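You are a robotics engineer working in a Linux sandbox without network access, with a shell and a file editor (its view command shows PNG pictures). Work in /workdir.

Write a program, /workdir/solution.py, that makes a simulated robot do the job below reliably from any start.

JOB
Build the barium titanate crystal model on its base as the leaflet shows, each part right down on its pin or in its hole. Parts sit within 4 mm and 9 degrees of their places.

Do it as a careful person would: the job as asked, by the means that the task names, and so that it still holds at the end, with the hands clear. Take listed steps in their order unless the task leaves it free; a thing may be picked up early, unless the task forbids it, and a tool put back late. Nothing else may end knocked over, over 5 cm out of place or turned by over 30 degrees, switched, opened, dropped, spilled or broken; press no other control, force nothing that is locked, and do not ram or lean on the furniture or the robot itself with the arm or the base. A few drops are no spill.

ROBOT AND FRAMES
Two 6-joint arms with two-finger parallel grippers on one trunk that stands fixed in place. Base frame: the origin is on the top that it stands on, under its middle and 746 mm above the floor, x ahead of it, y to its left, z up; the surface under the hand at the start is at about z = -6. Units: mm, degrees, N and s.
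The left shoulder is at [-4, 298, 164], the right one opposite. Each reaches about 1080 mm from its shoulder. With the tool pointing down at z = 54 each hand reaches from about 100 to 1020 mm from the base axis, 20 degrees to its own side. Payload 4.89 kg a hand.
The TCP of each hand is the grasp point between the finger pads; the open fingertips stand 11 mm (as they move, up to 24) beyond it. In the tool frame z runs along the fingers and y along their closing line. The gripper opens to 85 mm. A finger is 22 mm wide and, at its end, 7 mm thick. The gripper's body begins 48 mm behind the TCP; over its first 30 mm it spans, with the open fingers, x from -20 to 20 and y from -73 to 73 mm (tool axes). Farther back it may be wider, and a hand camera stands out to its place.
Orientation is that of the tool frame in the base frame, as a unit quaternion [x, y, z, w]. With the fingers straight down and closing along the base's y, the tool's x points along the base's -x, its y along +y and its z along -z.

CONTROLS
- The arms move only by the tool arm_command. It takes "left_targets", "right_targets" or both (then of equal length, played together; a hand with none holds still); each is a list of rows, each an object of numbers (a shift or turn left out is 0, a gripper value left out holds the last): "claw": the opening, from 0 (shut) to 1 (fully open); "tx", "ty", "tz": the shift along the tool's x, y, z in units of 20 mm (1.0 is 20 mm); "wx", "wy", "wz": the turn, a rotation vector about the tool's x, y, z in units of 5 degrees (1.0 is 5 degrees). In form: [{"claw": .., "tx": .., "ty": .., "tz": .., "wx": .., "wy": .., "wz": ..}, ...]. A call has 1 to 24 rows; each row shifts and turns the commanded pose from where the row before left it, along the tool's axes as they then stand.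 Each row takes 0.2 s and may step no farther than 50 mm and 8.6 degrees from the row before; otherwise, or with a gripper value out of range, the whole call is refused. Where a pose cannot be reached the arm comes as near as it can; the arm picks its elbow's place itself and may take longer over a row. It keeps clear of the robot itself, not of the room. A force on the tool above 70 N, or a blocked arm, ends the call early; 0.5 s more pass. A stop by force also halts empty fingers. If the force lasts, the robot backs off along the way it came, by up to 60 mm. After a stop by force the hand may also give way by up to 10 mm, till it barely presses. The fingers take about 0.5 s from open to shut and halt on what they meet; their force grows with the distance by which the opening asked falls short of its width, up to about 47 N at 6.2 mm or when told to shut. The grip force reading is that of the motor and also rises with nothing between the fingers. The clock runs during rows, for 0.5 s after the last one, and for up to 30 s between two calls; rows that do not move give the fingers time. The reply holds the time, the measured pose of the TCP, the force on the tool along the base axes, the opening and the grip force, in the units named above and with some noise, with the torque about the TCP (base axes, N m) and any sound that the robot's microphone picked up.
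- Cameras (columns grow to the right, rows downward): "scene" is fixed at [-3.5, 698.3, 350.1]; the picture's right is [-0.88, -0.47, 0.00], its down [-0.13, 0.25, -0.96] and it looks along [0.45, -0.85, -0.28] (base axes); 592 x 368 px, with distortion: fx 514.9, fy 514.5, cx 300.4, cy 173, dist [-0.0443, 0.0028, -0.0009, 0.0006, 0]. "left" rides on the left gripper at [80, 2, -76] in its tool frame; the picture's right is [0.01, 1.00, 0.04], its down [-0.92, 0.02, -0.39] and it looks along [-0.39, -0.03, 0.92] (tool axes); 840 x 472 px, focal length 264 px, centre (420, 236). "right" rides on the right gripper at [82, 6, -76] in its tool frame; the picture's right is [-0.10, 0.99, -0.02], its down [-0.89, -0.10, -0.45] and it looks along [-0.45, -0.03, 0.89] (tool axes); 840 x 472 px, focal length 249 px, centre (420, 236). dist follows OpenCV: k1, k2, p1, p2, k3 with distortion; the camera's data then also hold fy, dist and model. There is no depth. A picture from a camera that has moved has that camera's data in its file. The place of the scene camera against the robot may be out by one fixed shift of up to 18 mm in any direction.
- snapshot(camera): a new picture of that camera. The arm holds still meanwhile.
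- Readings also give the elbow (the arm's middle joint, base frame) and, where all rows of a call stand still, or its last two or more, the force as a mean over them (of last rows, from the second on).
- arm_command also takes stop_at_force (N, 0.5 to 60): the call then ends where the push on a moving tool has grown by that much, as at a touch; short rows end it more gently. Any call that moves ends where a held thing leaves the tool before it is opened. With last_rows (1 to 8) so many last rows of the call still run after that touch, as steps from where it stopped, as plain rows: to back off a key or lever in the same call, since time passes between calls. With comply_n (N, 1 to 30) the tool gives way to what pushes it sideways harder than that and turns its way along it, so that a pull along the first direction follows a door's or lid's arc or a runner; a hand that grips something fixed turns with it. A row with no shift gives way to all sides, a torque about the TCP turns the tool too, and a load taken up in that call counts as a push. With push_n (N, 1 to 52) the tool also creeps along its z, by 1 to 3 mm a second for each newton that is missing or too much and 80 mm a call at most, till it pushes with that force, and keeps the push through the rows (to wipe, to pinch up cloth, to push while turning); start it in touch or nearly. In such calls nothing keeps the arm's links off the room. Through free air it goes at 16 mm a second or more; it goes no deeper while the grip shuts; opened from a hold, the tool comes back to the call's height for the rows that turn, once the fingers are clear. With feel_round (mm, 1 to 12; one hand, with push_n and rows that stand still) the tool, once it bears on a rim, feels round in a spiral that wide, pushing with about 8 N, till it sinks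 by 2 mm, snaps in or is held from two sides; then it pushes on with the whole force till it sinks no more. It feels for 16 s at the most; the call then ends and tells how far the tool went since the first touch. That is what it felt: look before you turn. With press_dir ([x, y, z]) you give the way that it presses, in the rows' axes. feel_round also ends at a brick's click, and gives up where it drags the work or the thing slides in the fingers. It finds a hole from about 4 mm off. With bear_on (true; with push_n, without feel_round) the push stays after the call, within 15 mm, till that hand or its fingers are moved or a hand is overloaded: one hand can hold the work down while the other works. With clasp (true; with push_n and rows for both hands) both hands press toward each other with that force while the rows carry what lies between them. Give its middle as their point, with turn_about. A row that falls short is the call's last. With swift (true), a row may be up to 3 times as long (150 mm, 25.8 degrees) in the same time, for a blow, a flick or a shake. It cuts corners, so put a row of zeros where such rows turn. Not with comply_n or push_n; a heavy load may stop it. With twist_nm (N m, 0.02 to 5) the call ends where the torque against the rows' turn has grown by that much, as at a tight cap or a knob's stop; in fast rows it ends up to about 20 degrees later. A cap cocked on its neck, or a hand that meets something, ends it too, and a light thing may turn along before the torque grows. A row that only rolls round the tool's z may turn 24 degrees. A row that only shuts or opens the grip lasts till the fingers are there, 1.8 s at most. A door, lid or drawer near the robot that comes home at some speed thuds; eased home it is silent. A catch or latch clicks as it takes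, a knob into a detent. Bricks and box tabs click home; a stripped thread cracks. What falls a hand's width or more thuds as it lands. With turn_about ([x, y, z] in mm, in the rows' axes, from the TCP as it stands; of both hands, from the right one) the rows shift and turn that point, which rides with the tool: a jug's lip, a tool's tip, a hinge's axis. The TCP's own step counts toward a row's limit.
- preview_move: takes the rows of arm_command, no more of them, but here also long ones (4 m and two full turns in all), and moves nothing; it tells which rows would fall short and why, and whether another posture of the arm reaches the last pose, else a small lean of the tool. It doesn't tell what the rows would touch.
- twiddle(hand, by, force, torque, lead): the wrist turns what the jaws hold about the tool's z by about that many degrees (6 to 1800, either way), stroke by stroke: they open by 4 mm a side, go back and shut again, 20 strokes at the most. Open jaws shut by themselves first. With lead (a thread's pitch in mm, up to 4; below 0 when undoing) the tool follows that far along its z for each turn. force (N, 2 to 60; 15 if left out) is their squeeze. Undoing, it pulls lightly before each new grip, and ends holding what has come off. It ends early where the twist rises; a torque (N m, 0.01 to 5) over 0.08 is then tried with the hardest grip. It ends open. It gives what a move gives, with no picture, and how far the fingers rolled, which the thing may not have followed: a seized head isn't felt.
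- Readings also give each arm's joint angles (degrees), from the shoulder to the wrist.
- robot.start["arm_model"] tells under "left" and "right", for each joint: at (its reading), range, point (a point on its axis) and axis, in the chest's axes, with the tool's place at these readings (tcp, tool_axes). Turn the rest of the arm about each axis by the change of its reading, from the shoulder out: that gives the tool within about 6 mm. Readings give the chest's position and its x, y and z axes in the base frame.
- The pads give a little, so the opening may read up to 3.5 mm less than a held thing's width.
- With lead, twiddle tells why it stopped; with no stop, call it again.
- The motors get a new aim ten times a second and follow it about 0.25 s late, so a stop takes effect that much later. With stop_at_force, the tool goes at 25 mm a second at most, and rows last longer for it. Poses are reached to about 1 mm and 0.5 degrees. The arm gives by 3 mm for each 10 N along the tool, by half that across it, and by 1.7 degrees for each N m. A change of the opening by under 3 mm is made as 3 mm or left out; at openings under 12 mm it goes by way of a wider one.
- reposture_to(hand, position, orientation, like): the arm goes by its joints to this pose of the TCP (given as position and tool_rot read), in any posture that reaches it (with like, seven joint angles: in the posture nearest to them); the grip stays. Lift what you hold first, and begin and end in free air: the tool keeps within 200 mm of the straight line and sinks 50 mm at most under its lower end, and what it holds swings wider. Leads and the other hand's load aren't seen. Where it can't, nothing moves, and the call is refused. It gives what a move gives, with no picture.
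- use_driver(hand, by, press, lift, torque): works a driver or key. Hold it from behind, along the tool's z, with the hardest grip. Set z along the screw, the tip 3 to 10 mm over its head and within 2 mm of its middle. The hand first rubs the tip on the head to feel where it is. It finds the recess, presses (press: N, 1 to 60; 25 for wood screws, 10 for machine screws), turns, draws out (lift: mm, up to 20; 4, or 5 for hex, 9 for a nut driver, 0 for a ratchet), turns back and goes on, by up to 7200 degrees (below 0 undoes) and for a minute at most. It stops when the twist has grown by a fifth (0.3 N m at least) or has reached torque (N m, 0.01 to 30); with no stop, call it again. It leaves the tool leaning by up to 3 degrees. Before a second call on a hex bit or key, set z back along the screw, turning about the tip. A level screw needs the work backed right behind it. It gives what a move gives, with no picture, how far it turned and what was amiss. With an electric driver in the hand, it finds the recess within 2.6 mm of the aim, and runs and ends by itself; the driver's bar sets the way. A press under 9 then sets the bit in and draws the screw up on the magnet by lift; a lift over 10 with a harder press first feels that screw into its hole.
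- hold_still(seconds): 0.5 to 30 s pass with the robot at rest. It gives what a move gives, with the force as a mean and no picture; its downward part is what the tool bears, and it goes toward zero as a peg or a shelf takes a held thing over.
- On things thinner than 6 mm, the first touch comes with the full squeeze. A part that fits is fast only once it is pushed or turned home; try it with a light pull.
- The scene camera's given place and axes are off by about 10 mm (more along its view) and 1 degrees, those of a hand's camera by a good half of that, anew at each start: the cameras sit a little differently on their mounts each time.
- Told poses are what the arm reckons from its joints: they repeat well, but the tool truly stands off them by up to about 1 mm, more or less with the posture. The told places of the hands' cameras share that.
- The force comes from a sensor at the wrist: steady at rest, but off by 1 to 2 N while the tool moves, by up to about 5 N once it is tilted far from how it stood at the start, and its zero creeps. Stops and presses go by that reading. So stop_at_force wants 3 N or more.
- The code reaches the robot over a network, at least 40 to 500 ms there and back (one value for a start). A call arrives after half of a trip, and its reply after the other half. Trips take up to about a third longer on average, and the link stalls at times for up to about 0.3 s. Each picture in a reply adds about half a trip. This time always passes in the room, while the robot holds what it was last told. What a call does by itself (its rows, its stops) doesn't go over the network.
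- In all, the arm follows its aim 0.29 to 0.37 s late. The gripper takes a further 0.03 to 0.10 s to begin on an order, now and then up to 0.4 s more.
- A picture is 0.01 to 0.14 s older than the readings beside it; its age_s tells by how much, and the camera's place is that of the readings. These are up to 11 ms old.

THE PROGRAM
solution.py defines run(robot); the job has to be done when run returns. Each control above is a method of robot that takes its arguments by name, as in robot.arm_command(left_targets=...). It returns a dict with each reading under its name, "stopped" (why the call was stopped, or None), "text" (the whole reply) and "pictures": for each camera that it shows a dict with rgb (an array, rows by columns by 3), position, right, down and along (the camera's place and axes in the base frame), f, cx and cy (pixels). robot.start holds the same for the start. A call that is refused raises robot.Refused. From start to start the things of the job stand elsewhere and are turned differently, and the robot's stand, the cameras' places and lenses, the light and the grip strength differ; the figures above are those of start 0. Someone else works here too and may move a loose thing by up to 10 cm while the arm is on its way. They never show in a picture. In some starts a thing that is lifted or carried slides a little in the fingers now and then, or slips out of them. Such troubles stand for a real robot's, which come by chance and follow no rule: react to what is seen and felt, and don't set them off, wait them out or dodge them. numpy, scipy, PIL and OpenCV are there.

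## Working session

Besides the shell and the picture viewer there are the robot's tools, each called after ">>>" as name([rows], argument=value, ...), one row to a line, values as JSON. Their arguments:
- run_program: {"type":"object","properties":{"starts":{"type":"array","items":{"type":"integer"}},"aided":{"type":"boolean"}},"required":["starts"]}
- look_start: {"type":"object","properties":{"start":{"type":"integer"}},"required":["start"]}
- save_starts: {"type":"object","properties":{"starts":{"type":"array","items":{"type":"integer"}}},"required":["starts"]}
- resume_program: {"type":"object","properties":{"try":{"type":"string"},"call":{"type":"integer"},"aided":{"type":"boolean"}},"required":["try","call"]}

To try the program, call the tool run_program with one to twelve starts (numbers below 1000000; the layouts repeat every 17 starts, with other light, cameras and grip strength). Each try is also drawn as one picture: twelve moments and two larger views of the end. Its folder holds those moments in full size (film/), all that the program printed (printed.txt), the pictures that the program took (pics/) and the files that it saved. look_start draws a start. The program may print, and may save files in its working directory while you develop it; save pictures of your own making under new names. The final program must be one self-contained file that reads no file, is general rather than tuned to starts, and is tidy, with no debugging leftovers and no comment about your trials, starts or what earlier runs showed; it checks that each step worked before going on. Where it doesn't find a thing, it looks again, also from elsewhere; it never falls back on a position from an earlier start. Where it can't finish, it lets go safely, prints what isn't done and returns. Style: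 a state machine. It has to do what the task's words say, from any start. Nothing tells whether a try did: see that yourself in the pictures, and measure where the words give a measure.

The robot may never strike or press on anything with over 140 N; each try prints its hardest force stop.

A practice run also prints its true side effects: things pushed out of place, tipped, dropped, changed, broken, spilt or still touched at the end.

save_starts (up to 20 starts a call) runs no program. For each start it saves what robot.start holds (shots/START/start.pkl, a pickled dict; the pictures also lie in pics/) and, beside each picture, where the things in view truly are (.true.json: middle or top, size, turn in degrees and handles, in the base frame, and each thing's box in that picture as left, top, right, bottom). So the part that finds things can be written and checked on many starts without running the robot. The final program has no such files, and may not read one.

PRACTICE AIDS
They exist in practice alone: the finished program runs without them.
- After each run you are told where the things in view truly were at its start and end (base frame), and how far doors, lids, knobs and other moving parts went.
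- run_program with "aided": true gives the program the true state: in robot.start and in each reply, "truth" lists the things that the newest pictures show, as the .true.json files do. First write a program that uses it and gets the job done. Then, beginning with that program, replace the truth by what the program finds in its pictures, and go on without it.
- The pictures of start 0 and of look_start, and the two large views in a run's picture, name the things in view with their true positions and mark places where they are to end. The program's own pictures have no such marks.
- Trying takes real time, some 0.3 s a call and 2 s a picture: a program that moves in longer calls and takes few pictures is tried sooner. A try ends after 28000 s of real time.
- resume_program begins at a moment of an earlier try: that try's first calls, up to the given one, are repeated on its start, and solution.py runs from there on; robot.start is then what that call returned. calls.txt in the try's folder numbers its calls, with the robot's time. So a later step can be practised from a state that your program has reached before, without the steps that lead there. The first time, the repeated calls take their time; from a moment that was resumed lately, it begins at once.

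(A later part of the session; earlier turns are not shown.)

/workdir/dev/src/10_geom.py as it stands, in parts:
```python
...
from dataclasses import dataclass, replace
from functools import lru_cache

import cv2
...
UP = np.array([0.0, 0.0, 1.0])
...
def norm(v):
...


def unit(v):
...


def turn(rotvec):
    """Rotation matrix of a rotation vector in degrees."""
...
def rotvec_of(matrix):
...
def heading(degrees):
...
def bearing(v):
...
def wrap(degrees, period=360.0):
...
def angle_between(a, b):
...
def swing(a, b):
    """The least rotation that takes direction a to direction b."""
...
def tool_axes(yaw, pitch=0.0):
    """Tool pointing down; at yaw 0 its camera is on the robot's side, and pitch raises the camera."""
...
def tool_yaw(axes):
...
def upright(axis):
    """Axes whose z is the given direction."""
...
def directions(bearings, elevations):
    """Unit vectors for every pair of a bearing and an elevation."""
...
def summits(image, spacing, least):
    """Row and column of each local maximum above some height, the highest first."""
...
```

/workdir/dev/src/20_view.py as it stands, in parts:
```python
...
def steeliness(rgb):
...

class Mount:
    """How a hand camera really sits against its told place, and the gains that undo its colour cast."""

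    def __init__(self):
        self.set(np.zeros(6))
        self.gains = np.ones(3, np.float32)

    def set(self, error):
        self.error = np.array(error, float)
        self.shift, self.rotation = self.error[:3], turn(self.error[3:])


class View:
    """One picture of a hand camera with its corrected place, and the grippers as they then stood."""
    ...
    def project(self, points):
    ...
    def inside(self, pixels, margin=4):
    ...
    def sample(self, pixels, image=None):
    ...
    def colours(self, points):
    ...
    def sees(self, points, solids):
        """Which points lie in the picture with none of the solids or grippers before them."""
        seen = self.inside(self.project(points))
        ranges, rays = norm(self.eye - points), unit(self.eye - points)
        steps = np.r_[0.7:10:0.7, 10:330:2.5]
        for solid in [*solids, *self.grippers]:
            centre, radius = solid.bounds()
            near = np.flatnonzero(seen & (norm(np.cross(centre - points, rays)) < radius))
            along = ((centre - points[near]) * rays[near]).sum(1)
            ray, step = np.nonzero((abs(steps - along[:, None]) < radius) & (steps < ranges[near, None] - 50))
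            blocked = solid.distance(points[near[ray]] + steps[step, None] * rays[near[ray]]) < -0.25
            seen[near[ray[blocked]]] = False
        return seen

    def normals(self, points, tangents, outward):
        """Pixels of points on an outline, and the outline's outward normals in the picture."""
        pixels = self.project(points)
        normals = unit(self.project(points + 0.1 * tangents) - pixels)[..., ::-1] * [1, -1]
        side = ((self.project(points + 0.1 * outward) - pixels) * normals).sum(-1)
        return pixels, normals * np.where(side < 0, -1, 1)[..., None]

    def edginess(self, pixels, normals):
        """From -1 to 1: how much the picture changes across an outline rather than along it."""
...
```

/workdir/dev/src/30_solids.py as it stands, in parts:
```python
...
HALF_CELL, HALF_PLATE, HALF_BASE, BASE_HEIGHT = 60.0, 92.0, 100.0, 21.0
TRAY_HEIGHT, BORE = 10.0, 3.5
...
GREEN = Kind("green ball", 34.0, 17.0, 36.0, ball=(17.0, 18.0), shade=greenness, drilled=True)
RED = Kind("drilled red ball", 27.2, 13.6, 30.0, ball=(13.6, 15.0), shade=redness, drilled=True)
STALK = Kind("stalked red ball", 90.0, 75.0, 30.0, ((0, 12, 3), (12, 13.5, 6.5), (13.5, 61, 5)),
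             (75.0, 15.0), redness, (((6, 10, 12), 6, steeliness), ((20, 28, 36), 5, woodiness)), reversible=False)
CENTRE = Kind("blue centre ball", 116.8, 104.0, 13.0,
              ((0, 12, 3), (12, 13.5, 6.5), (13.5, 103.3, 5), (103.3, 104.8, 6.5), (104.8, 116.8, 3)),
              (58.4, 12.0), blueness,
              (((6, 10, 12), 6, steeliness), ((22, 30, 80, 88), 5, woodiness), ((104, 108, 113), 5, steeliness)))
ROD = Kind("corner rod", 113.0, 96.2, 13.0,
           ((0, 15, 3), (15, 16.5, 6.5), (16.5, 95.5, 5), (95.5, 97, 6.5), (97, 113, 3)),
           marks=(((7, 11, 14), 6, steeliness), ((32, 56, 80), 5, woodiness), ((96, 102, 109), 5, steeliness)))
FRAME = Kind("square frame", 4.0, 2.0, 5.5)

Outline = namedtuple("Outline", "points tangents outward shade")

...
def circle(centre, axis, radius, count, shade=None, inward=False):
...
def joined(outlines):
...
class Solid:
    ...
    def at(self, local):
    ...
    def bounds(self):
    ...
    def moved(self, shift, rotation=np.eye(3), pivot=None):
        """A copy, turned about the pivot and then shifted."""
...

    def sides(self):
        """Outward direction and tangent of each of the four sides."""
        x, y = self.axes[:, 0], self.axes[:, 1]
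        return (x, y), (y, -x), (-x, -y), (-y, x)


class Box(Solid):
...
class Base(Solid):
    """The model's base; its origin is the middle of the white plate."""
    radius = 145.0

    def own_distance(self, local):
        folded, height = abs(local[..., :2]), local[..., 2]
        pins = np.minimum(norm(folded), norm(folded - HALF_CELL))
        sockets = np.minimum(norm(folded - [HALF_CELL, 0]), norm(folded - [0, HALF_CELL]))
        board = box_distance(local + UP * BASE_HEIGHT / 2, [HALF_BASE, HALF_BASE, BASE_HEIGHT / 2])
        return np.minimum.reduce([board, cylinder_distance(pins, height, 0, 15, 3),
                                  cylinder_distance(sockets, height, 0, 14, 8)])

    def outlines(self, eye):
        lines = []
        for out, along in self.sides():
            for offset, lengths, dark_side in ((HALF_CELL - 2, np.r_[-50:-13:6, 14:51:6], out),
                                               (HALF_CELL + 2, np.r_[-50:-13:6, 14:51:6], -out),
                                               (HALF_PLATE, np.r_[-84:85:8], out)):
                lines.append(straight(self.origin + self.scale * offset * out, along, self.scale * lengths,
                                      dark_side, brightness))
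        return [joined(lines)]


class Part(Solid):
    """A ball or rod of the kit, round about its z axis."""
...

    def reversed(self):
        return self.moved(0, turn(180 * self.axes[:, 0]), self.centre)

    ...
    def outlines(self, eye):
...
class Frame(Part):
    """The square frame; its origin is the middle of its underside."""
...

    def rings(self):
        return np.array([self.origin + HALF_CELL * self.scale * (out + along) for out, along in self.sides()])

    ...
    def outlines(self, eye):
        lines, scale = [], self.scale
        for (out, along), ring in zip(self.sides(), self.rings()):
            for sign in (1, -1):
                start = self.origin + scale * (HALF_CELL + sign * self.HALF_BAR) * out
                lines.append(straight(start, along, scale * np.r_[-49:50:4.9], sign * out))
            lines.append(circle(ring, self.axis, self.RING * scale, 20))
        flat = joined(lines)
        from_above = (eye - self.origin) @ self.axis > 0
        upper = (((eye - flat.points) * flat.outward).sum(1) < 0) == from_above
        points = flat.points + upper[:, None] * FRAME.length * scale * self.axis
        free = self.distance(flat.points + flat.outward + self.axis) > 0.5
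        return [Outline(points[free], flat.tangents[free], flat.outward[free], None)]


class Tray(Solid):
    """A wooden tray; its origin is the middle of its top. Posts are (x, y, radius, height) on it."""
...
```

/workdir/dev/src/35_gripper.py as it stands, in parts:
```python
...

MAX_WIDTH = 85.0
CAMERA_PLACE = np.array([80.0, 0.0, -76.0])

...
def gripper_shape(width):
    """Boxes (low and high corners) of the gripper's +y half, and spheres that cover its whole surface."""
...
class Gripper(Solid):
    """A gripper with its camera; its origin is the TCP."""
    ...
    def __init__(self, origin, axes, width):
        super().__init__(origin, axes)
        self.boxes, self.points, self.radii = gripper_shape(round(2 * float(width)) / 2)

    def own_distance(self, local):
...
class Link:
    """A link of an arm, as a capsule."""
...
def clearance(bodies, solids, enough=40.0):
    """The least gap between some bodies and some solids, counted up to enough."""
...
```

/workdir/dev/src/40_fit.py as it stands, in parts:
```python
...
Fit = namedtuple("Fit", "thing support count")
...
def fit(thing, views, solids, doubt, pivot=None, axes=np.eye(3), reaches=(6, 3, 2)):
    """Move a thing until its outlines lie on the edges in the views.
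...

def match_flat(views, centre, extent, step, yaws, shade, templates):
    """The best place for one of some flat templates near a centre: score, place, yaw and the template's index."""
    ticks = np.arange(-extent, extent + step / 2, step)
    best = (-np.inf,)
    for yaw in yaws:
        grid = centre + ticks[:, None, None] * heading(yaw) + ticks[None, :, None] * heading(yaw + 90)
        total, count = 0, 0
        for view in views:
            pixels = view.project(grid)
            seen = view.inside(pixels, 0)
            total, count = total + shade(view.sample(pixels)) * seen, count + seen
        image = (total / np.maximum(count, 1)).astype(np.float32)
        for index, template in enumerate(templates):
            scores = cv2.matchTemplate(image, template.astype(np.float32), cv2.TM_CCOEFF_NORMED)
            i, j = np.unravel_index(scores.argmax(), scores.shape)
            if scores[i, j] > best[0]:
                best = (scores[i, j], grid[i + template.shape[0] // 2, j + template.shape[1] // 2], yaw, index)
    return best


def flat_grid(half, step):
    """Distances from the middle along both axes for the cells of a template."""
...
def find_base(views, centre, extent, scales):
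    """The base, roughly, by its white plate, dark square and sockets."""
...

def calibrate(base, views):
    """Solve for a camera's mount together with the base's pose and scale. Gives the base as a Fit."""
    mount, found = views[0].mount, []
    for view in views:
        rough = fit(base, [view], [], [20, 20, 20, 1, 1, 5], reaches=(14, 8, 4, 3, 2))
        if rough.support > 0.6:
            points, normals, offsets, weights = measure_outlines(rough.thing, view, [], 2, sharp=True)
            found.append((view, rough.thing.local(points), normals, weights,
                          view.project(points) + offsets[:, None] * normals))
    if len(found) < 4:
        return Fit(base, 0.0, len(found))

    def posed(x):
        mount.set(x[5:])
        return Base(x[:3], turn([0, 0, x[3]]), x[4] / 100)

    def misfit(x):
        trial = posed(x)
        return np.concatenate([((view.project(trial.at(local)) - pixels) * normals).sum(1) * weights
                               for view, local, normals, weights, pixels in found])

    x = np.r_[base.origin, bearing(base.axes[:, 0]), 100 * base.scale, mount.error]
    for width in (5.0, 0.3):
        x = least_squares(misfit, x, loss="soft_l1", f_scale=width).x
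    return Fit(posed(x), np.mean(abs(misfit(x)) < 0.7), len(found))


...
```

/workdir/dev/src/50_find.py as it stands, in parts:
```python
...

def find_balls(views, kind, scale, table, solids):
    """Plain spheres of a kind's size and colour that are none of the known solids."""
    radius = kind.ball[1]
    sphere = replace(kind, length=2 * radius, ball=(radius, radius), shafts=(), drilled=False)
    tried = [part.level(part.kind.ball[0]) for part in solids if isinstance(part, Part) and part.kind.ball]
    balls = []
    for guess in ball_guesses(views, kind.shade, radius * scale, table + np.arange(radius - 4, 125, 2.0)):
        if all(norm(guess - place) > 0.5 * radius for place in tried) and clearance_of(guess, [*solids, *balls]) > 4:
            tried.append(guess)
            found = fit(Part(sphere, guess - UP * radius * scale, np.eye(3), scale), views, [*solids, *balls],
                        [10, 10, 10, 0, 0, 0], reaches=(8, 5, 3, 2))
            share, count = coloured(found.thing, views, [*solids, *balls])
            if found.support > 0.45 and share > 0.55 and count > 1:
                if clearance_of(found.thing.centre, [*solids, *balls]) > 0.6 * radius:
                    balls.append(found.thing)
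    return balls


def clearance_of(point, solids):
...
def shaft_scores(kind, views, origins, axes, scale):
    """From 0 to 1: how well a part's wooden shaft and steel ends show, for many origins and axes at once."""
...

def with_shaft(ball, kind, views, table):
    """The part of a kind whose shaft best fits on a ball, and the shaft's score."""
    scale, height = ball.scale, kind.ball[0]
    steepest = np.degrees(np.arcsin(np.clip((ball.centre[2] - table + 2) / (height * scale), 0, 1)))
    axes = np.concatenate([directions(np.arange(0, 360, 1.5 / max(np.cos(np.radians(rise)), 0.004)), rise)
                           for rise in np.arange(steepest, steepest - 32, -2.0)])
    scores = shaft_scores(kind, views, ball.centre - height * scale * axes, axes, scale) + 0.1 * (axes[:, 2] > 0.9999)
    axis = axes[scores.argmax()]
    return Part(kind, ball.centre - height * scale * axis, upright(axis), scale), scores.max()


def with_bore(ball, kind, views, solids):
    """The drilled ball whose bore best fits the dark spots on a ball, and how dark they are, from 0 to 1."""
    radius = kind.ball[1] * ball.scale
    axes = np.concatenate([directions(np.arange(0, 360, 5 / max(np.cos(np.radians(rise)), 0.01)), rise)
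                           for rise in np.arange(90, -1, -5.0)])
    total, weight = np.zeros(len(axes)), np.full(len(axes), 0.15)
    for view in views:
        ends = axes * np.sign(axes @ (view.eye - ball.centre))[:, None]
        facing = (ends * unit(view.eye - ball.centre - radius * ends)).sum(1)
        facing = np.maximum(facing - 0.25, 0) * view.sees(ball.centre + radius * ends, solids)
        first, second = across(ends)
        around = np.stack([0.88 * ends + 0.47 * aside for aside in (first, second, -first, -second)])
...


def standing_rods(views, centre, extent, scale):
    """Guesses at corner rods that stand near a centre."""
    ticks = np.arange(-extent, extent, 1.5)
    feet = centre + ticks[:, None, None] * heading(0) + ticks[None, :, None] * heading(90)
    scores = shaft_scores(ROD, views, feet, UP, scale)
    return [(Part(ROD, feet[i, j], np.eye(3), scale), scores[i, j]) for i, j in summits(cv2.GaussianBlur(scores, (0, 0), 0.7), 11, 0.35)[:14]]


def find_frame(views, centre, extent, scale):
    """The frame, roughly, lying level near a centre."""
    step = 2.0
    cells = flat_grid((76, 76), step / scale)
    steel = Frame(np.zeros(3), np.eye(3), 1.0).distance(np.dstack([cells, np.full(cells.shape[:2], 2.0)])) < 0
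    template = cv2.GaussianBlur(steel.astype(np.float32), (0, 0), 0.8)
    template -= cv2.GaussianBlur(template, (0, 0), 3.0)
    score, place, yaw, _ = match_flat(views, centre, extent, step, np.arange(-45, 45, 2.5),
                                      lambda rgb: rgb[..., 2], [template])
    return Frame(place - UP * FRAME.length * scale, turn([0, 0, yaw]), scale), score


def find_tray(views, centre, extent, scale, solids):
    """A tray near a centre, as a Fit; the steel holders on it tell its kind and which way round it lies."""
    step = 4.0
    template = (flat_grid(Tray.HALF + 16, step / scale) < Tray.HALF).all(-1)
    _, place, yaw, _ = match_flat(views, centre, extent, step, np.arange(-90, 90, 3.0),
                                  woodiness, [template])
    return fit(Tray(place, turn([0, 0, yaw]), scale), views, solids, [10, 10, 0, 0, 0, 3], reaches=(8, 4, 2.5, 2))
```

View /workdir/tmp/a.png

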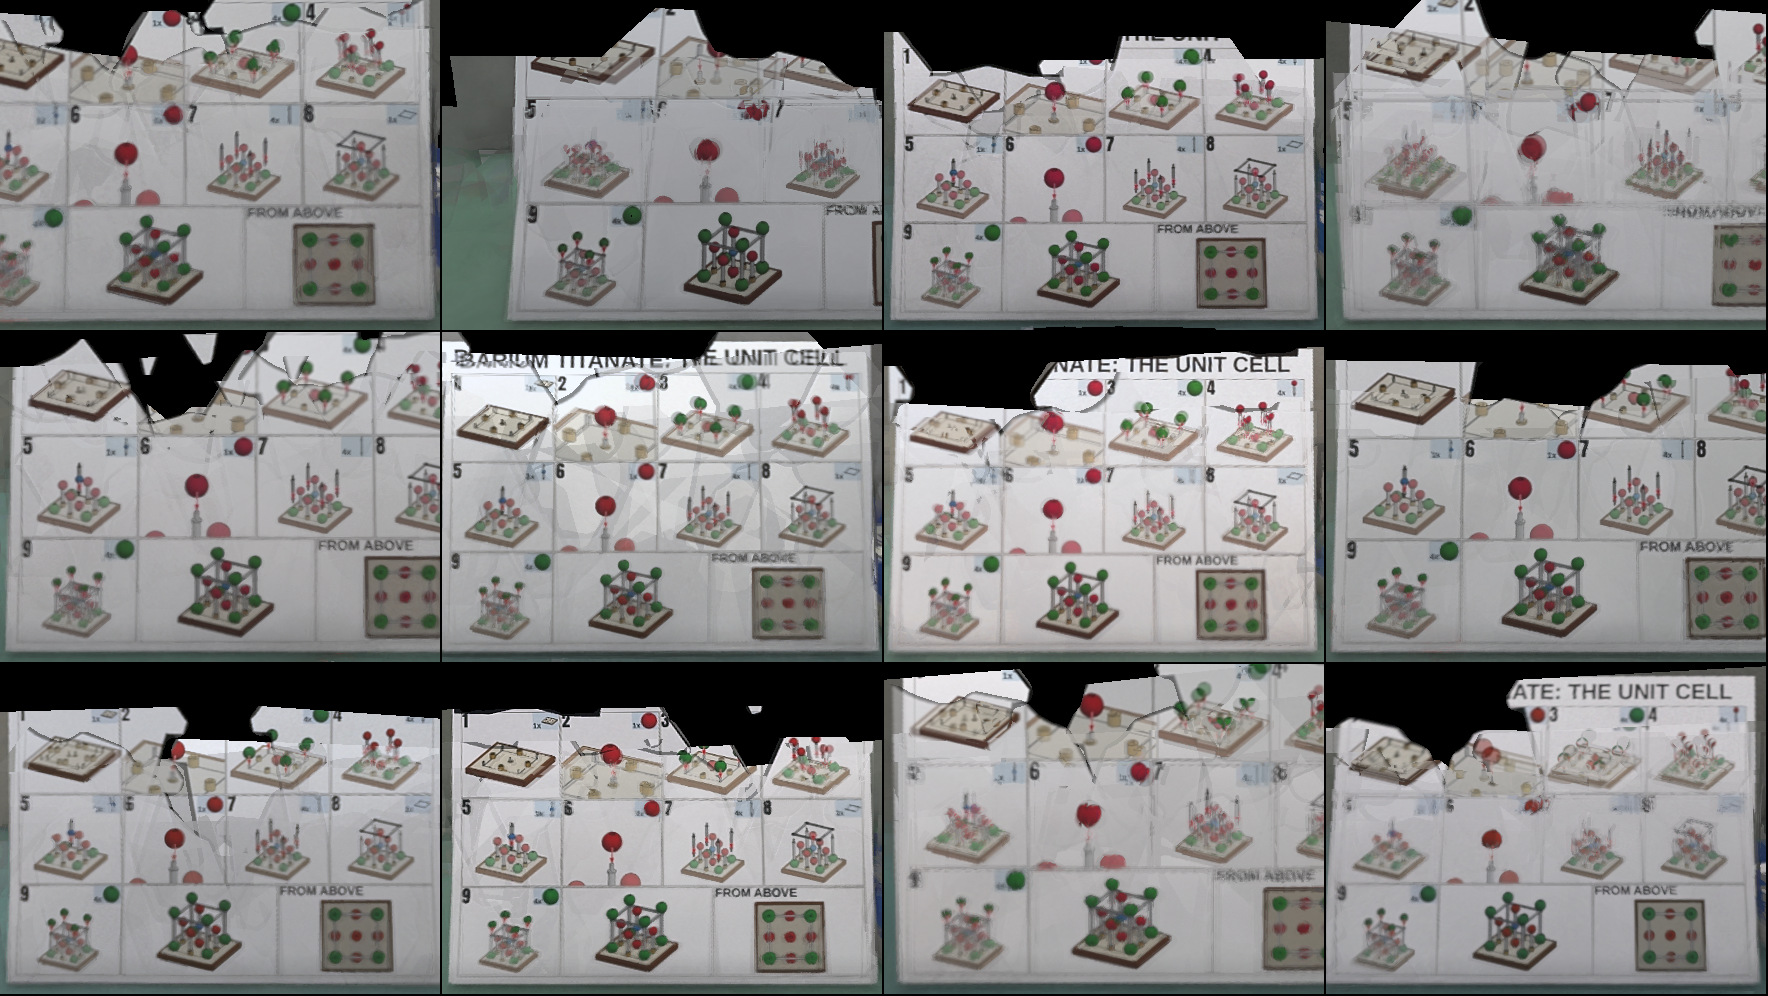

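```bash
cd /workdir
python - <<'E'
p='dev/src/30_solids.py'; s=open(p).read()
s=s.replace('''    def sides(self):
        """Outward''','''    def carried(self, old, new):
        """A copy that has gone along with something from its old pose to its new one."""
        return self.moved(new.origin - old.origin, new.axes @ old.axes.T, old.origin)

    def sides(self):
        """Outward''')
s=s.replace('''    def reversed(self):''','''    def feet(self):
        """The points that go onto pins or into holes."""
        return self.origin[None]

    def reversed(self):''')
s=s.replace("def rings(self):","def feet(self):").replace("self.rings()","self.feet()")
s=s.replace('''    radius = 145.0

    def own_distance(self, local):
        folded, height''','''    radius = 145.0

    @property
    def table(self):
        return self.origin[2] - BASE_HEIGHT * self.scale

    def own_distance(self, local):
        folded, height''')
open(p,'w').write(s)

p='dev/src/35_gripper.py'; s=open(p).read()
s=s.replace('''        self.boxes, self.points, self.radii = gripper_shape(round(2 * float(width)) / 2)
''','''        self.width = float(np.clip(width, 0, MAX_WIDTH))
        self.boxes, self.points, self.radii = gripper_shape(round(2 * self.width) / 2)

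    @property
    def wrist(self):
        return self.origin - TOOL_LENGTH * self.axis

    def opened(self, width):
        return Gripper(self.origin, self.axes, width)
''')
s=s.replace('''MAX_WIDTH = 85.0
''','''MAX_WIDTH, TOOL_LENGTH = 85.0, 242.0
SHOULDER_HEIGHT, UPPER_ARM, FOREARM, WRIST_ASIDE = 164.2, 425.0, 392.0, 134.0
''')
open(p,'w').write(s)

p='dev/src/40_fit.py'; s=open(p).read()
s=s.replace('''def match_flat(''','''def seek(thing, views, solids, doubt, pivot=None, axes=np.eye(3)):
    """Like fit, but first tries many poses within the doubt, so that thin outlines take the right edges."""
    pivot = thing.origin if pivot is None else pivot
    visible = []
    for view in views:
        line = joined(thing.outlines(view.eye))
        seen = view.sees(line.points, [thing, *solids])
        visible.append((view, line.points[seen] - pivot, view.normals(*(values[seen] for values in line[:3]))[1]))
    random, best, spread = np.random.default_rng(0), np.zeros((1, 6)), np.array(doubt, float)
    for _ in range(4):
        motions = np.r_[best, best[random.integers(len(best), size=250)] + spread * random.normal(size=(250, 6))]
        shifts, rotations = motions[:, :3] @ axes.T, turn(motions[:, 3:] @ axes.T)
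        scores = sum(view.edginess(view.project(pivot + shifts[:, None] + arms @ rotations.transpose(0, 2, 1)),
                                   normals).clip(0).sum(1) for view, arms, normals in visible)
        best, spread = motions[np.argsort(-scores)[:6]], spread / 2
    start = thing.moved(axes @ best[0, :3], turn(axes @ best[0, 3:]), pivot)
    return fit(start, views, solids, doubt, pivot, axes, reaches=(3, 2, 2))


def match_flat(''')
s=s.replace('''    mount, found = views[0].mount, []
    for view in views:
        rough = fit(base, [view], [], [20, 20, 20, 1, 1, 5], reaches=(14, 8, 4, 3, 2))
''','''    mount, found = views[0].mount, []
    for view in views:
        rough = fit_base(base, view, [], doubt=(20, 20, 20, 1, 1, 5))
''')
s=s.replace('''def calibrate(base, views):''','''def fit_base(base, view, solids, doubt=(5, 5, 2, 0, 0, 2)):
    """The base as one view shows it, searching ever more widely round its supposed pose."""
    for reaches in ((5, 3, 2), (14, 8, 4, 3, 2)):
        found = fit(base, [view], solids, doubt, reaches=reaches)
        if found.support > 0.75:
            return found
    rough, _ = find_base([view], base.origin, 220, base.scale * np.array([0.93, 1.0, 1.07]))
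    spin = wrap(bearing(rough.axes[:, 0]) - bearing(base.axes[:, 0]), 90)
    again = fit(base.moved(rough.origin - base.origin, turn(spin * UP)), [view], solids, doubt, reaches=reaches)
    return max(found, again, key=lambda each: each.support)


def calibrate(base, views):''')
open(p,'w').write(s)

p='dev/src/50_find.py'; s=open(p).read()
s=s[:s.index('def with_shaft')]+'''def with_shaft(ball, kind, views, table, solids):
    """The part of a kind whose shaft best fits on a ball, as a Fit."""
    scale, height = ball.scale, kind.ball[0] * ball.scale
    steepest = np.degrees(np.arcsin(np.clip((ball.centre[2] - table + 3) / height, 0, 1)))
    axes = np.concatenate([directions(np.arange(0, 360, 2 / max(np.cos(np.radians(rise)), 0.004)), rise)
                           for rise in np.arange(steepest, -16, -2.0)])
    scores = shaft_scores(kind, views, ball.centre - height * axes, axes, scale) + 0.3 * (axes[:, 2] > 0.9999)
    best = Fit(None, 0.0, 0)
    for _ in range(4):
        axis = axes[scores.argmax()]
        if scores.max() < 0.4:
            break
        found = seek(Part(kind, ball.centre - height * axis, upright(axis), scale), views, solids,
                     [0.5, 0.5, 0.5, 2.5, 2.5, 0], ball.centre, upright(axis))
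        bare = Part(replace(kind, ball=None), found.thing.origin, found.thing.axes, scale)
        _, support, count = fit(bare, views, [ball, *solids], np.zeros(6), reaches=(2,))
        if support > best.support and count > 30:
            best = Fit(found.thing, support, count)
        scores[axes @ axis > 0.99] = 0
    return best


'''+s[s.index('def with_bore'):s.index('def standing_rods')]+'''def standing_rods(views, centre, extent, scale):
    """Guesses at corner rods that stand near a centre, the likeliest first."""
    ticks = np.arange(-extent, extent, 2.0)
    feet = centre + ticks[:, None, None] * heading(0) + ticks[None, :, None] * heading(90)
    scores = cv2.GaussianBlur(shaft_scores(ROD, views, feet, UP, scale), (0, 0), 0.6)
    return [Part(ROD, feet[i, j], np.eye(3), scale) for i, j in summits(scores, 9, 0.45)[:24]]


def find_frame(views, centre, extent, scale, solids):
    """The frame, lying about level near a centre, as a Fit."""
    step = 2.0
    cells = flat_grid((76, 76), step / scale)
    steel = Frame(np.zeros(3), np.eye(3), 1.0).distance(np.dstack([cells, np.full(cells.shape[:2], 2.0)])) < 0
    template = cv2.GaussianBlur(steel.astype(np.float32), (0, 0), 0.8)
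    template -= cv2.GaussianBlur(template, (0, 0), 3.0)
    _, place, yaw, _ = match_flat(views, centre, extent, step, np.arange(-45, 45, 2.5),
                                  lambda rgb: rgb[..., 2], [template])
    return seek(Frame(place - UP * FRAME.length * scale, turn(yaw * UP), scale), views, solids, [2, 2, 2, 1, 1, 1.5])


def part_of_ball(ball, views, table, solids):
    """The part to which a ball belongs, if its bore or shaft can be made out."""
    for kind in (STALK, CENTRE, GREEN, RED):
        if kind.shade is ball.kind.shade and kind.drilled:
            part, darkness = with_bore(ball, kind, views, solids)
            if darkness > 0.35:
                return fit(part, views, solids, [1, 1, 1, 5, 5, 5], part.centre, reaches=(3, 2)).thing
        elif kind.shade is ball.kind.shade:
            found = with_shaft(ball, kind, views, table, solids)
            note("shaft", kind.name, ball.centre, found.support, found.count)
            if found.support > 0.42:
                return found.thing
    return None


def find_parts(views, centre, extent, base, solids):
    """The parts near a centre that are not among the known solids."""
    scale, table, balls, parts = base.scale, base.table, [], []
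    on_tray = np.r_[centre[:2], table + TRAY_HEIGHT * scale]

    def lacking(kind):
        known = [solid for solid in [*solids, *parts] if isinstance(solid, Part) and solid.kind is kind]
        return len(known) < sum(seat.kind is kind for seat in SEATS)

    for kind in (GREEN, RED, CENTRE):
        balls += find_balls(views, kind, on_tray, extent, base, [*solids, *balls])
    for ball in balls:
        part = part_of_ball(ball, views, table, [*solids, *(other for other in balls if other is not ball)])
        if part is not None and lacking(part.kind):
            parts.append(part)
    if lacking(FRAME):
        found = find_frame(views, on_tray + 17 * scale * UP, extent + 60, scale, [*solids, *parts])
        note("frame", found.support, found.count)
        if found.support > 0.6:
            parts.append(found.thing)
    for guess in standing_rods(views, on_tray, extent, scale) if lacking(ROD) else ():
        if lacking(ROD) and clearance_of(guess.centre, [*solids, *parts]) > 5:
            found = seek(guess, views, [*solids, *parts], [2, 2, 2, 0.7, 0.7, 0], guess.centre)
            note("rod", found.thing.origin, found.support, found.count)
            if found.support > 0.48 and found.count > 150:
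                parts.append(found.thing)
    return parts


# ---------------------------------------------------------------- finding what stands around

def find_tray(views, centre, extent, scale, solids):
    """The board of a tray near a centre, as a Fit."""
    step = 4.0
    template = (flat_grid(Tray.HALF + 16, step / scale) < Tray.HALF).all(-1)
    _, place, yaw, _ = match_flat(views, centre, extent, step, np.arange(-90, 90, 3.0), woodiness, [template])
    return fit(Tray(place, turn(yaw * UP), scale), views, solids, [10, 10, 0, 0, 0, 3], reaches=(8, 4, 2.5, 2))


def furnish(board, views, parts):
    """Which of the two trays a board is and which way round it lies, by where steel holders show on it."""
    def steel(tray):
        rims = np.concatenate([circle(tray.at([x, y, height + 0.3]), UP, 7.0, 8).points
                               for x, y, radius, height in tray.posts if radius > 5])
        shares = np.concatenate([steeliness(view.colours(rims[view.sees(rims, parts)])) for view in views])
        return shares.sum() / (len(shares) + 8)

    return max((kind(board.origin, turn(spin * UP) @ board.axes, board.scale)
                for kind in (BallTray, RodTray) for spin in (0, 180)), key=steel)


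def find_room(views, base):
    """Boxes for the table, the leaflet with all that is behind it, and whatever lies beyond the mat's sides."""
    ground, step = np.r_[base.origin[:2], base.table], 4.0
    room = [Box(ground - 50 * UP, np.eye(3), [2000, 2000, 50])]
    widths = np.arange(380, 501, 24)
    templates = [np.pad(np.ones((9, int(width / step))), ((8, 0), (5, 5))) for width in widths]
    score, foot, yaw, index = match_flat(views, ground + 170 * heading(0), 340, step, np.arange(-24, 25, 2.0),
                                         lambda rgb: rgb.min(-1), templates)
    note("leaflet", score, foot, yaw, widths[index])
    if score > 0.5:
        sheet, half = turn(yaw * UP) @ turn([0, -63, 0]), widths[index] * np.array([0.37, 0.53, 0.05])
        room.append(Box(foot + sheet @ (half * [1, 0, -1]), sheet, half))
        room.append(Box(foot + 390 * heading(yaw), turn(yaw * UP), [200, 2000, 345]))
    for side, view in zip((90, -90), views):
        ranges, edges = np.arange(400, 800, 2.0), []
        for yaw in np.arange(side - 12, side + 13):
            pixels = view.project(ground + ranges[:, None, None] * heading(yaw)
                                  + np.arange(-150, 100, 5)[:, None] * heading(yaw - side))
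            rgb = view.sample(pixels)
            mat = np.where(view.inside(pixels), (rgb[..., 1] - rgb[..., 0]) / (rgb[..., 1] + 12), 0.1)
            fall = -gaussian_filter1d(mat.clip(0, 0.2).mean(1), 2, order=1)
            edges.append((fall.max(), ranges[fall.argmax()], yaw))
        fall, distance, yaw = max(edges)
        note("wall", fall, distance, yaw)
        if fall > 0.01:
            room.append(Box(ground + (distance + 200) * heading(yaw), turn(yaw * UP), [200, 2000, 350]))
    return room


'''
s=s.replace("def find_balls(views, kind, scale, table, solids):","def find_balls(views, kind, centre, extent, base, solids):")
s=s.replace('''    """Plain spheres of a kind's size and colour that are none of the known solids."""
    radius = kind.ball[1]''','''    """Plain spheres of a kind's size and colour near a centre that are none of the known solids."""
    radius, scale, table = kind.ball[1], base.scale, base.table''')
s=s.replace('''        if all(norm(guess - place) > 0.5 * radius for place in tried) and clearance_of(guess, [*solids, *balls]) > 4:''','''        fresh = all(norm(guess - place) > 0.5 * radius for place in tried)
        if fresh and abs(guess - centre)[:2].max() < extent and clearance_of(guess, [*solids, *balls]) > 4:''')
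open(p,'w').write(s)

p='dev/src/30_solids.py'; s=open(p).read()
s=s.replace('''Outline = namedtuple(''','''# The leaflet's steps in their order: the part, its lowest point on the base, and how far it slides to get there.
Seat = namedtuple("Seat", "kind place entry")
CORNERS = [(x, y) for x in (HALF_CELL, -HALF_CELL) for y in (HALF_CELL, -HALF_CELL)]
SIDES = [(HALF_CELL, 0), (0, HALF_CELL), (0, -HALF_CELL), (-HALF_CELL, 0)]
SEATS = [Seat(RED, (0, 0, 3.4), 12.0),
         *(Seat(GREEN, (*corner, 0.0), 14.5) for corner in CORNERS),
         *(Seat(STALK, (*side, 2.0), 12.0) for side in SIDES),
         Seat(CENTRE, (0, 0, 18.6), 12.0),
         Seat(RED, (0, 0, 123.4), 12.0),
         *(Seat(ROD, (*corner, 19.0), 15.0) for corner in CORNERS),
         Seat(FRAME, (0, 0, 116.0), 16.0),
         *(Seat(GREEN, (*corner, 120.0), 12.0) for corner in CORNERS)]

Outline = namedtuple(''')
open(p,'w').write(s)
E
cat > dev/src/60_arm.py <<'E'
# ---------------------------------------------------------------- one arm

class Setback(Exception):
    """A step has gone wrong; the text says how."""


class Hand:
    """One arm: its readings, the pose last commanded, the part that it holds, and the shape of its links."""

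    def __init__(self, robot, side):
        self.robot, self.side = robot, side
        self.sign = 1 if side == "left" else -1
        self.foot = np.array([60.0, 420.0 * self.sign, 0.0])
        self.mount = Mount()
        self.hold = None
        self.read(robot.start)
        self.aim = self.gripper

    def read(self, reply):
        axes = Rotation.from_quat(reply[self.side + "_tool_rot"]).as_matrix()
        self.gripper = Gripper(reply[self.side + "_position"], axes, reply[self.side + "_grip_width"])
        self.force = np.array(reply[self.side + "_wrist_force"])

    def take(self, part):
        """Note that a part now sits so in the fingers."""
        self.hold = (part, self.gripper)

    def load(self, pose=None):
        """The held part, with the gripper as it stands or at another pose."""
        return self.hold[0].carried(self.hold[1], pose or self.gripper)

    def radius(self, pose):
        return norm((pose.wrist - self.foot)[:2])

    def facing(self, pose):
        aside = np.arcsin(min(WRIST_ASIDE / self.radius(pose), 1))
        return bearing(pose.wrist - self.foot) + self.sign * np.degrees(aside)

    def twist(self, pose):
        return wrap(tool_yaw(swing(pose.axis, -UP) @ pose.axes) - self.facing(pose))

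    def links(self, pose):
        """The arm's links from its column outward, or None where the pose is out of easy reach."""
        ahead, left = heading(self.facing(pose)), heading(self.facing(pose) + 90)
        inward, shoulder = -self.sign * left, self.foot + SHOULDER_HEIGHT * UP
        onward = unit(np.cross(pose.axis, left))
        knuckle = pose.wrist - 100 * onward
        out, up = (knuckle - shoulder) @ ahead, (knuckle - shoulder)[2]
        span = np.hypot(out, up)
        if self.radius(pose) < 165 or not 150 < span < 800:
            return None
        rise = np.arctan2(up, out) + np.arccos((UPPER_ARM ** 2 + span ** 2 - FOREARM ** 2) / (2 * UPPER_ARM * span))
        elbow = shoulder + UPPER_ARM * (np.cos(rise) * ahead + np.sin(rise) * UP)
        return [Link(self.foot + 130 * UP, shoulder, 60),
                Link(shoulder + 38 * inward, shoulder + 158 * inward, 60),
                Link(shoulder + 138 * inward, elbow + 138 * inward, 50),
                Link(elbow + 138 * inward, elbow + 7 * inward, 58),
                Link(elbow + 7 * inward, knuckle - 127 * inward, 38),
                Link(knuckle - 147 * inward, knuckle, 40),
                Link(knuckle - 20 * onward, pose.wrist, 40),
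                Link(pose.wrist - 20 * pose.axis, pose.wrist + 40 * pose.axis, 40)]

    def tool(self, pose):
        """The gripper at a pose, with what it holds."""
        return [pose.opened(self.gripper.width), self.load(pose)] if self.hold else [pose]

    def bodies(self, pose):
        return [*self.tool(pose), *(self.links(pose) or [])]

    def reaches(self, pose):
        links = self.links(pose)
        if links is None or abs(self.twist(pose)) > 160:
            return False
        return clearance(self.tool(pose), [Link(self.foot, links[0].end, 75), *links[1:5]], 13) > 12

    def between(self, start, goal, share):
        """A pose on the way from one to another that neither winds the wrist too far nor brings it too near."""
        def blend(value):
            return (1 - share) * value(start) + share * value(goal)

        yaw = blend(lambda pose: self.facing(pose) + self.twist(pose))
        axes = swing(-UP, blend(lambda pose: pose.axis)) @ tool_axes(yaw)
        pose = Gripper(blend(lambda pose: pose.origin), axes, goal.width)
        lack = min(self.radius(start), self.radius(goal), 280) - self.radius(pose)
        return pose.moved(max(lack, 0) * heading(bearing(pose.wrist - self.foot)))

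    def leg(self, start, goal, step=None):
        """Poses for the rows from one pose to another, easing in and out."""
        step = step or (30.0 if self.hold else 45.0)
        count = max(int(norm(goal.origin - start.origin) / step), 1)
        while True:
            speeds = np.minimum((np.minimum(np.arange(count), np.arange(count)[::-1]) + 0.7) / 2.4, 1)
            poses = [self.between(start, goal, share) for share in np.cumsum(speeds) / speeds.sum()]
            haste = max(max(norm(b.origin - a.origin) / step, norm(rotvec_of(a.axes.T @ b.axes)) / 8.2) / speed
                        for a, b, speed in zip([start, *poses], poses, speeds))
            if haste <= 1:
                return poses
            count = max(count + 1, int(haste * speeds.sum()))

    def follow(self, poses, **options):
        """Play poses as rows. False if the tool was stopped on the way."""
        for first in range(0, len(poses), 24):
            chunk, rows = poses[first:first + 24], []
            for last, pose in zip([self.aim, *chunk], chunk):
                steps = np.r_[(pose.origin - last.origin) @ last.axes / 20, rotvec_of(last.axes.T @ pose.axes) / 5]
                rows.append(dict(zip(("tx", "ty", "tz", "wx", "wy", "wz"), steps.tolist())))
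                if pose.width != last.width:
                    rows[-1]["claw"] = pose.width / MAX_WIDTH
            reply = self.robot.arm_command(**{self.side + "_targets": rows}, **options)
            self.read(reply)
            self.aim = chunk[-1]
            note(self.side, len(rows), "t", reply["t"], self.aim.origin, "err", self.gripper.origin - self.aim.origin, rotvec_of(self.gripper.axes @ self.aim.axes.T), "F", self.force, "w", self.gripper.width, reply["stopped"], extras(reply))
            short = reply["stopped"] is not None or norm(self.gripper.origin - self.aim.origin) > 5
            self.track(1.0 if short else 0.3)
            if short:
                return False
        return True

    def track(self, gain):
        """Draw the reckoned aim toward the readings, since the rows' small errors add up."""
        rotation = turn(gain * rotvec_of(self.gripper.axes @ self.aim.axes.T))
        self.aim = self.aim.moved(gain * (self.gripper.origin - self.aim.origin), rotation)

    def go(self, goal, step=None, **options):
        return self.follow(self.leg(self.aim, goal, step), **options)

    def rise(self, height, step=12.0):
        return self.go(self.aim.moved(height * UP), step)

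    def open_to(self, width):
        self.follow([self.aim.opened(width)] * 2)


E
cat > dev/src/70_rig.py <<'E'
# ---------------------------------------------------------------- both arms in the scene

class Scene:
    """What is known of the workplace."""

    def __init__(self):
        self.base = None
        self.room, self.trays, self.unseen, self.loose, self.placed = [], [], [], [], {}

    def things(self, *apart):
        """The kit's pieces, apart from some."""
        things = [self.base, *self.trays, *self.loose, *self.placed.values()]
        return [thing for thing in things if thing is not None and thing not in apart]

    def obstacles(self, *apart):
        return [*self.things(*apart), *self.room, *self.unseen]

    def seated(self, seat):
        """A part as it is to sit in a seat."""
        pose = self.base.at(seat.place), self.base.axes, self.base.scale
        return Frame(*pose) if seat.kind is FRAME else Part(seat.kind, *pose)

    def move_base(self, base):
        self.placed = {seat: part.carried(self.base, base) for seat, part in self.placed.items()}
        self.base = base


def camera_pose(eye, target, yaw, width):
    """A gripper with its camera at the eye, leaning no more than is needed to have the target well in view."""
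    x, y, z = tool_axes(yaw).T @ unit(target - eye)
    pitch = np.degrees(np.arctan2(x, np.hypot(y, z))) + 7
    roll = -np.degrees(np.arctan2(y, z))
    axes = tool_axes(yaw) @ turn([roll - np.clip(roll, -30, 30), 0, 0]) @ turn([0, pitch - np.clip(pitch, -12, 0), 0])
    return Gripper(eye - axes @ CAMERA_PLACE, axes, width)


class Rig:
    """Moves the two arms about without touching the scene or each other, and takes pictures."""
    MARGIN, ARM_MARGIN = 16.0, 25.0

    def __init__(self, robot, scene):
        self.robot, self.scene = robot, scene
        self.hands = [Hand(robot, "left"), Hand(robot, "right")]

    def other(self, hand):
        return self.hands[hand is self.hands[0]]

    def nearest(self, point):
        return self.hands[int(point[1] < self.scene.base.origin[1])]

    def picture(self, hand):
        picture = self.robot.snapshot(camera=hand.side)["pictures"][hand.side]
        return View(picture, hand.mount, [each.gripper for each in self.hands])

    def fits(self, hand, pose, obstacles, margin):
        """Whether the tool keeps a margin at a pose and the arm's links are free."""
        links = hand.links(pose)
        return (links is not None and clearance(hand.tool(pose), obstacles, margin + 1) > margin
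                and clearance(links, obstacles, 1) > 0)

    def route(self, hand, goal):
        """Poses that lead up, across as low as is safe, and down to a goal; None if there is no way."""
        obstacles, start = self.scene.obstacles(), hand.aim
        top = max(start.origin[2], goal.origin[2])
        for height in (None, *(top + np.array([0, 25, 50, 80, 110, 150, 200, 270]))):
            ends = [pose if height is None else pose.moved((height - pose.origin[2]) * UP) for pose in (start, goal)]
            wide = max(start.width, goal.width)
            if not all(self.fits(hand, pose.opened(wide), obstacles, self.MARGIN) for pose in ends):
                continue
            legs = [hand.leg(a, b) if norm(a.wrist - b.wrist) + norm(a.axes - b.axes).sum() > 0.01 else []
                    for a, b in zip([start, *ends], [*ends, goal])]
            if (all(self.fits(hand, pose.opened(wide), obstacles, self.MARGIN) for pose in legs[1])
                    and all(self.fits(hand, pose, obstacles, 1.5) for pose in legs[2])):
                return [*legs[0], *legs[1], *legs[2]] or [goal]
        return None

    def apart(self, hand, poses, bodies):
        return all(clearance(hand.bodies(pose), bodies) > self.ARM_MARGIN for pose in poses)

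    def make_way(self, hand, poses):
        """Take the other arm out of the way of some poses of a hand. False if that can't be done."""
        other = self.other(hand)
        if self.apart(hand, poses, other.bodies(other.aim)):
            return True
        places = [other.foot + reach * heading(other.sign * angle) + height * UP for reach in (340, 430, 530)
                  for angle in (-40, -25, -10, 5, 25) for height in (220, 330, 460)]
        for place in sorted(places, key=lambda place: norm(place - other.aim.origin)):
            rest = Gripper(place, tool_axes(0), other.aim.width)
            if self.apart(hand, poses[::-1], other.bodies(rest)):
                route = self.route(other, rest)
                if route and self.apart(other, route[2:], hand.bodies(hand.aim)):
                    self.drive(other, route)
                    return True
        return False

    def drive(self, hand, route):
        if not hand.follow(route):
            raise Setback(f"the {hand.side} arm was stopped on its way")

    def try_move(self, hand, goal, then=()):
        """Go to a goal if there is a way, with the other arm also clear of the poses that are to follow."""
        route = self.route(hand, goal) if hand.reaches(goal) else None
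        if route is None or not self.make_way(hand, [*route[2:], goal, *then]):
            return False
        self.drive(hand, route)
        return True

    def move(self, hand, goal, then=()):
        if not self.try_move(hand, goal, then):
            raise Setback(f"the {hand.side} arm finds no free way")

    def effort(self, hand, pose):
        """About how many rows it takes to get to a pose."""
        return max(norm(pose.origin - hand.aim.origin) / 45, abs(hand.twist(pose) - hand.twist(hand.aim)) / 8)

    def look_around(self, centre, spin=0.0):
        """Views of a place from four sides."""
        hand, views = self.nearest(centre), []
        for side in spin + hand.sign * np.array([-50, -130, 130, 50]):
            options = []
            for out, height, shift, yaw in product((150, 90, 30), (250, 300), (0, -25, 25), range(-90, 91, 45)):
                pose = camera_pose(centre + out * heading(side + shift) + height * UP, centre, yaw, MAX_WIDTH)
                lean = angle_between(pose.axis, -UP)
                options.append((self.effort(hand, pose) + (height - 2 * out + abs(shift) + lean) / 4, pose))
            for _, pose in sorted(options, key=lambda option: option[0]):
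                if self.fits(hand, pose, self.scene.obstacles(), self.MARGIN) and self.try_move(hand, pose):
                    views.append(self.picture(hand))
                    break
        return views

    def watch(self, hand, part, shunned=()):
        """A view of a part from the other hand's camera, across the line of sight of this hand's own."""
        other, scene = self.other(hand), self.scene
        screens, bodies = [*scene.things(part), part, hand.gripper], hand.bodies(hand.aim)
        target = (2 * part.centre + scene.base.origin) / 3
        sights = [unit(eye - part.origin) for eye in (hand.gripper.at(CAMERA_PLACE), *shunned)]

        def shown(eye):
            points = joined(part.outlines(eye)).points
            return unhidden(eye, points, screens).mean()

        def cost(eye):
            sine = min(norm(np.cross(sight, unit(eye - part.origin))) for sight in sights)
            return norm(eye - part.centre) / max(sine, 0.01) / max(shown(eye), 0.01) ** 0.5

        eye = other.aim.at(CAMERA_PLACE)
        ideal = camera_pose(eye, target, other.facing(other.aim) + other.twist(other.aim), 0)
        options = [(cost(eye) - 120, other.aim)] if angle_between(ideal.axis, other.aim.axis) < 16 else []
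        for angle, out, height in product(range(-100, 101, 25), (190, 250), (150, 200, 250)):
            eye = np.r_[part.centre[:2], scene.base.origin[2] + height] + out * heading(other.sign * 100 + angle)
            base_cost = cost(eye)
            for yaw in (-45, 0, 45):
                pose = camera_pose(eye, target, yaw, 0.0 + 20)
                options.append((base_cost + 3 * self.effort(other, pose) + angle_between(pose.axis, -UP), pose))
        strokes = [hand.aim.moved(height * UP) for height in (-40, 0, 50)]
        for _, pose in sorted(options, key=lambda option: option[0]):
            if pose is other.aim:
                return self.picture(other)
            if (self.fits(other, pose, scene.obstacles(), self.MARGIN + 4) and other.reaches(pose)
                    and self.apart(hand, strokes, other.bodies(pose))):
                route = self.route(other, pose)
                if route and self.apart(other, route[2:], bodies):
                    self.drive(other, route)
                    return self.picture(other)
        raise Setback("there is no place to watch from")


E
python - <<'E'
p='/workdir/dev/src/20_view.py'; s=open(p).read()
a=s.index('        seen = self.inside(self.project(points))\n        ranges'); b=s.index('    def normals(')
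s=s[:a]+'''        seen = self.inside(self.project(points))
        seen[seen] = unhidden(self.eye, points[seen], [*solids, *self.grippers])
        return seen

'''+s[b:]
s=s.replace('''class Mount:''','''def unhidden(eye, points, solids):
    """Which points have none of the solids between them and an eye."""
    seen, ranges, rays = np.ones(len(points), bool), norm(eye - points), unit(eye - points)
    steps = np.r_[0.7:10:0.7, 10:330:2.5]
    for solid in solids:
        centre, radius = solid.bounds()
        along = ((centre - points) * rays).sum(1)
        near = np.flatnonzero(seen & (norm(centre - points) ** 2 - along ** 2 < radius ** 2) & (along > -radius))
        if len(near):
            ray, step = np.nonzero((abs(steps - along[near, None]) < radius) & (steps < ranges[near, None] - 50))
            blocked = solid.distance(points[near[ray]] + steps[step, None] * rays[near[ray]]) < -0.25
            seen[near[ray[blocked]]] = False
    return seen


class Mount:''')
open(p,'w').write(s)
p='/workdir/dev/src/10_geom.py'; s=open(p).read()
s=s.replace("from functools import lru_cache\n","from enum import Enum, auto\nfrom functools import lru_cache\nfrom itertools import product\n")
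open(p,'w').write(s)
E
```

```text
(no output)
```

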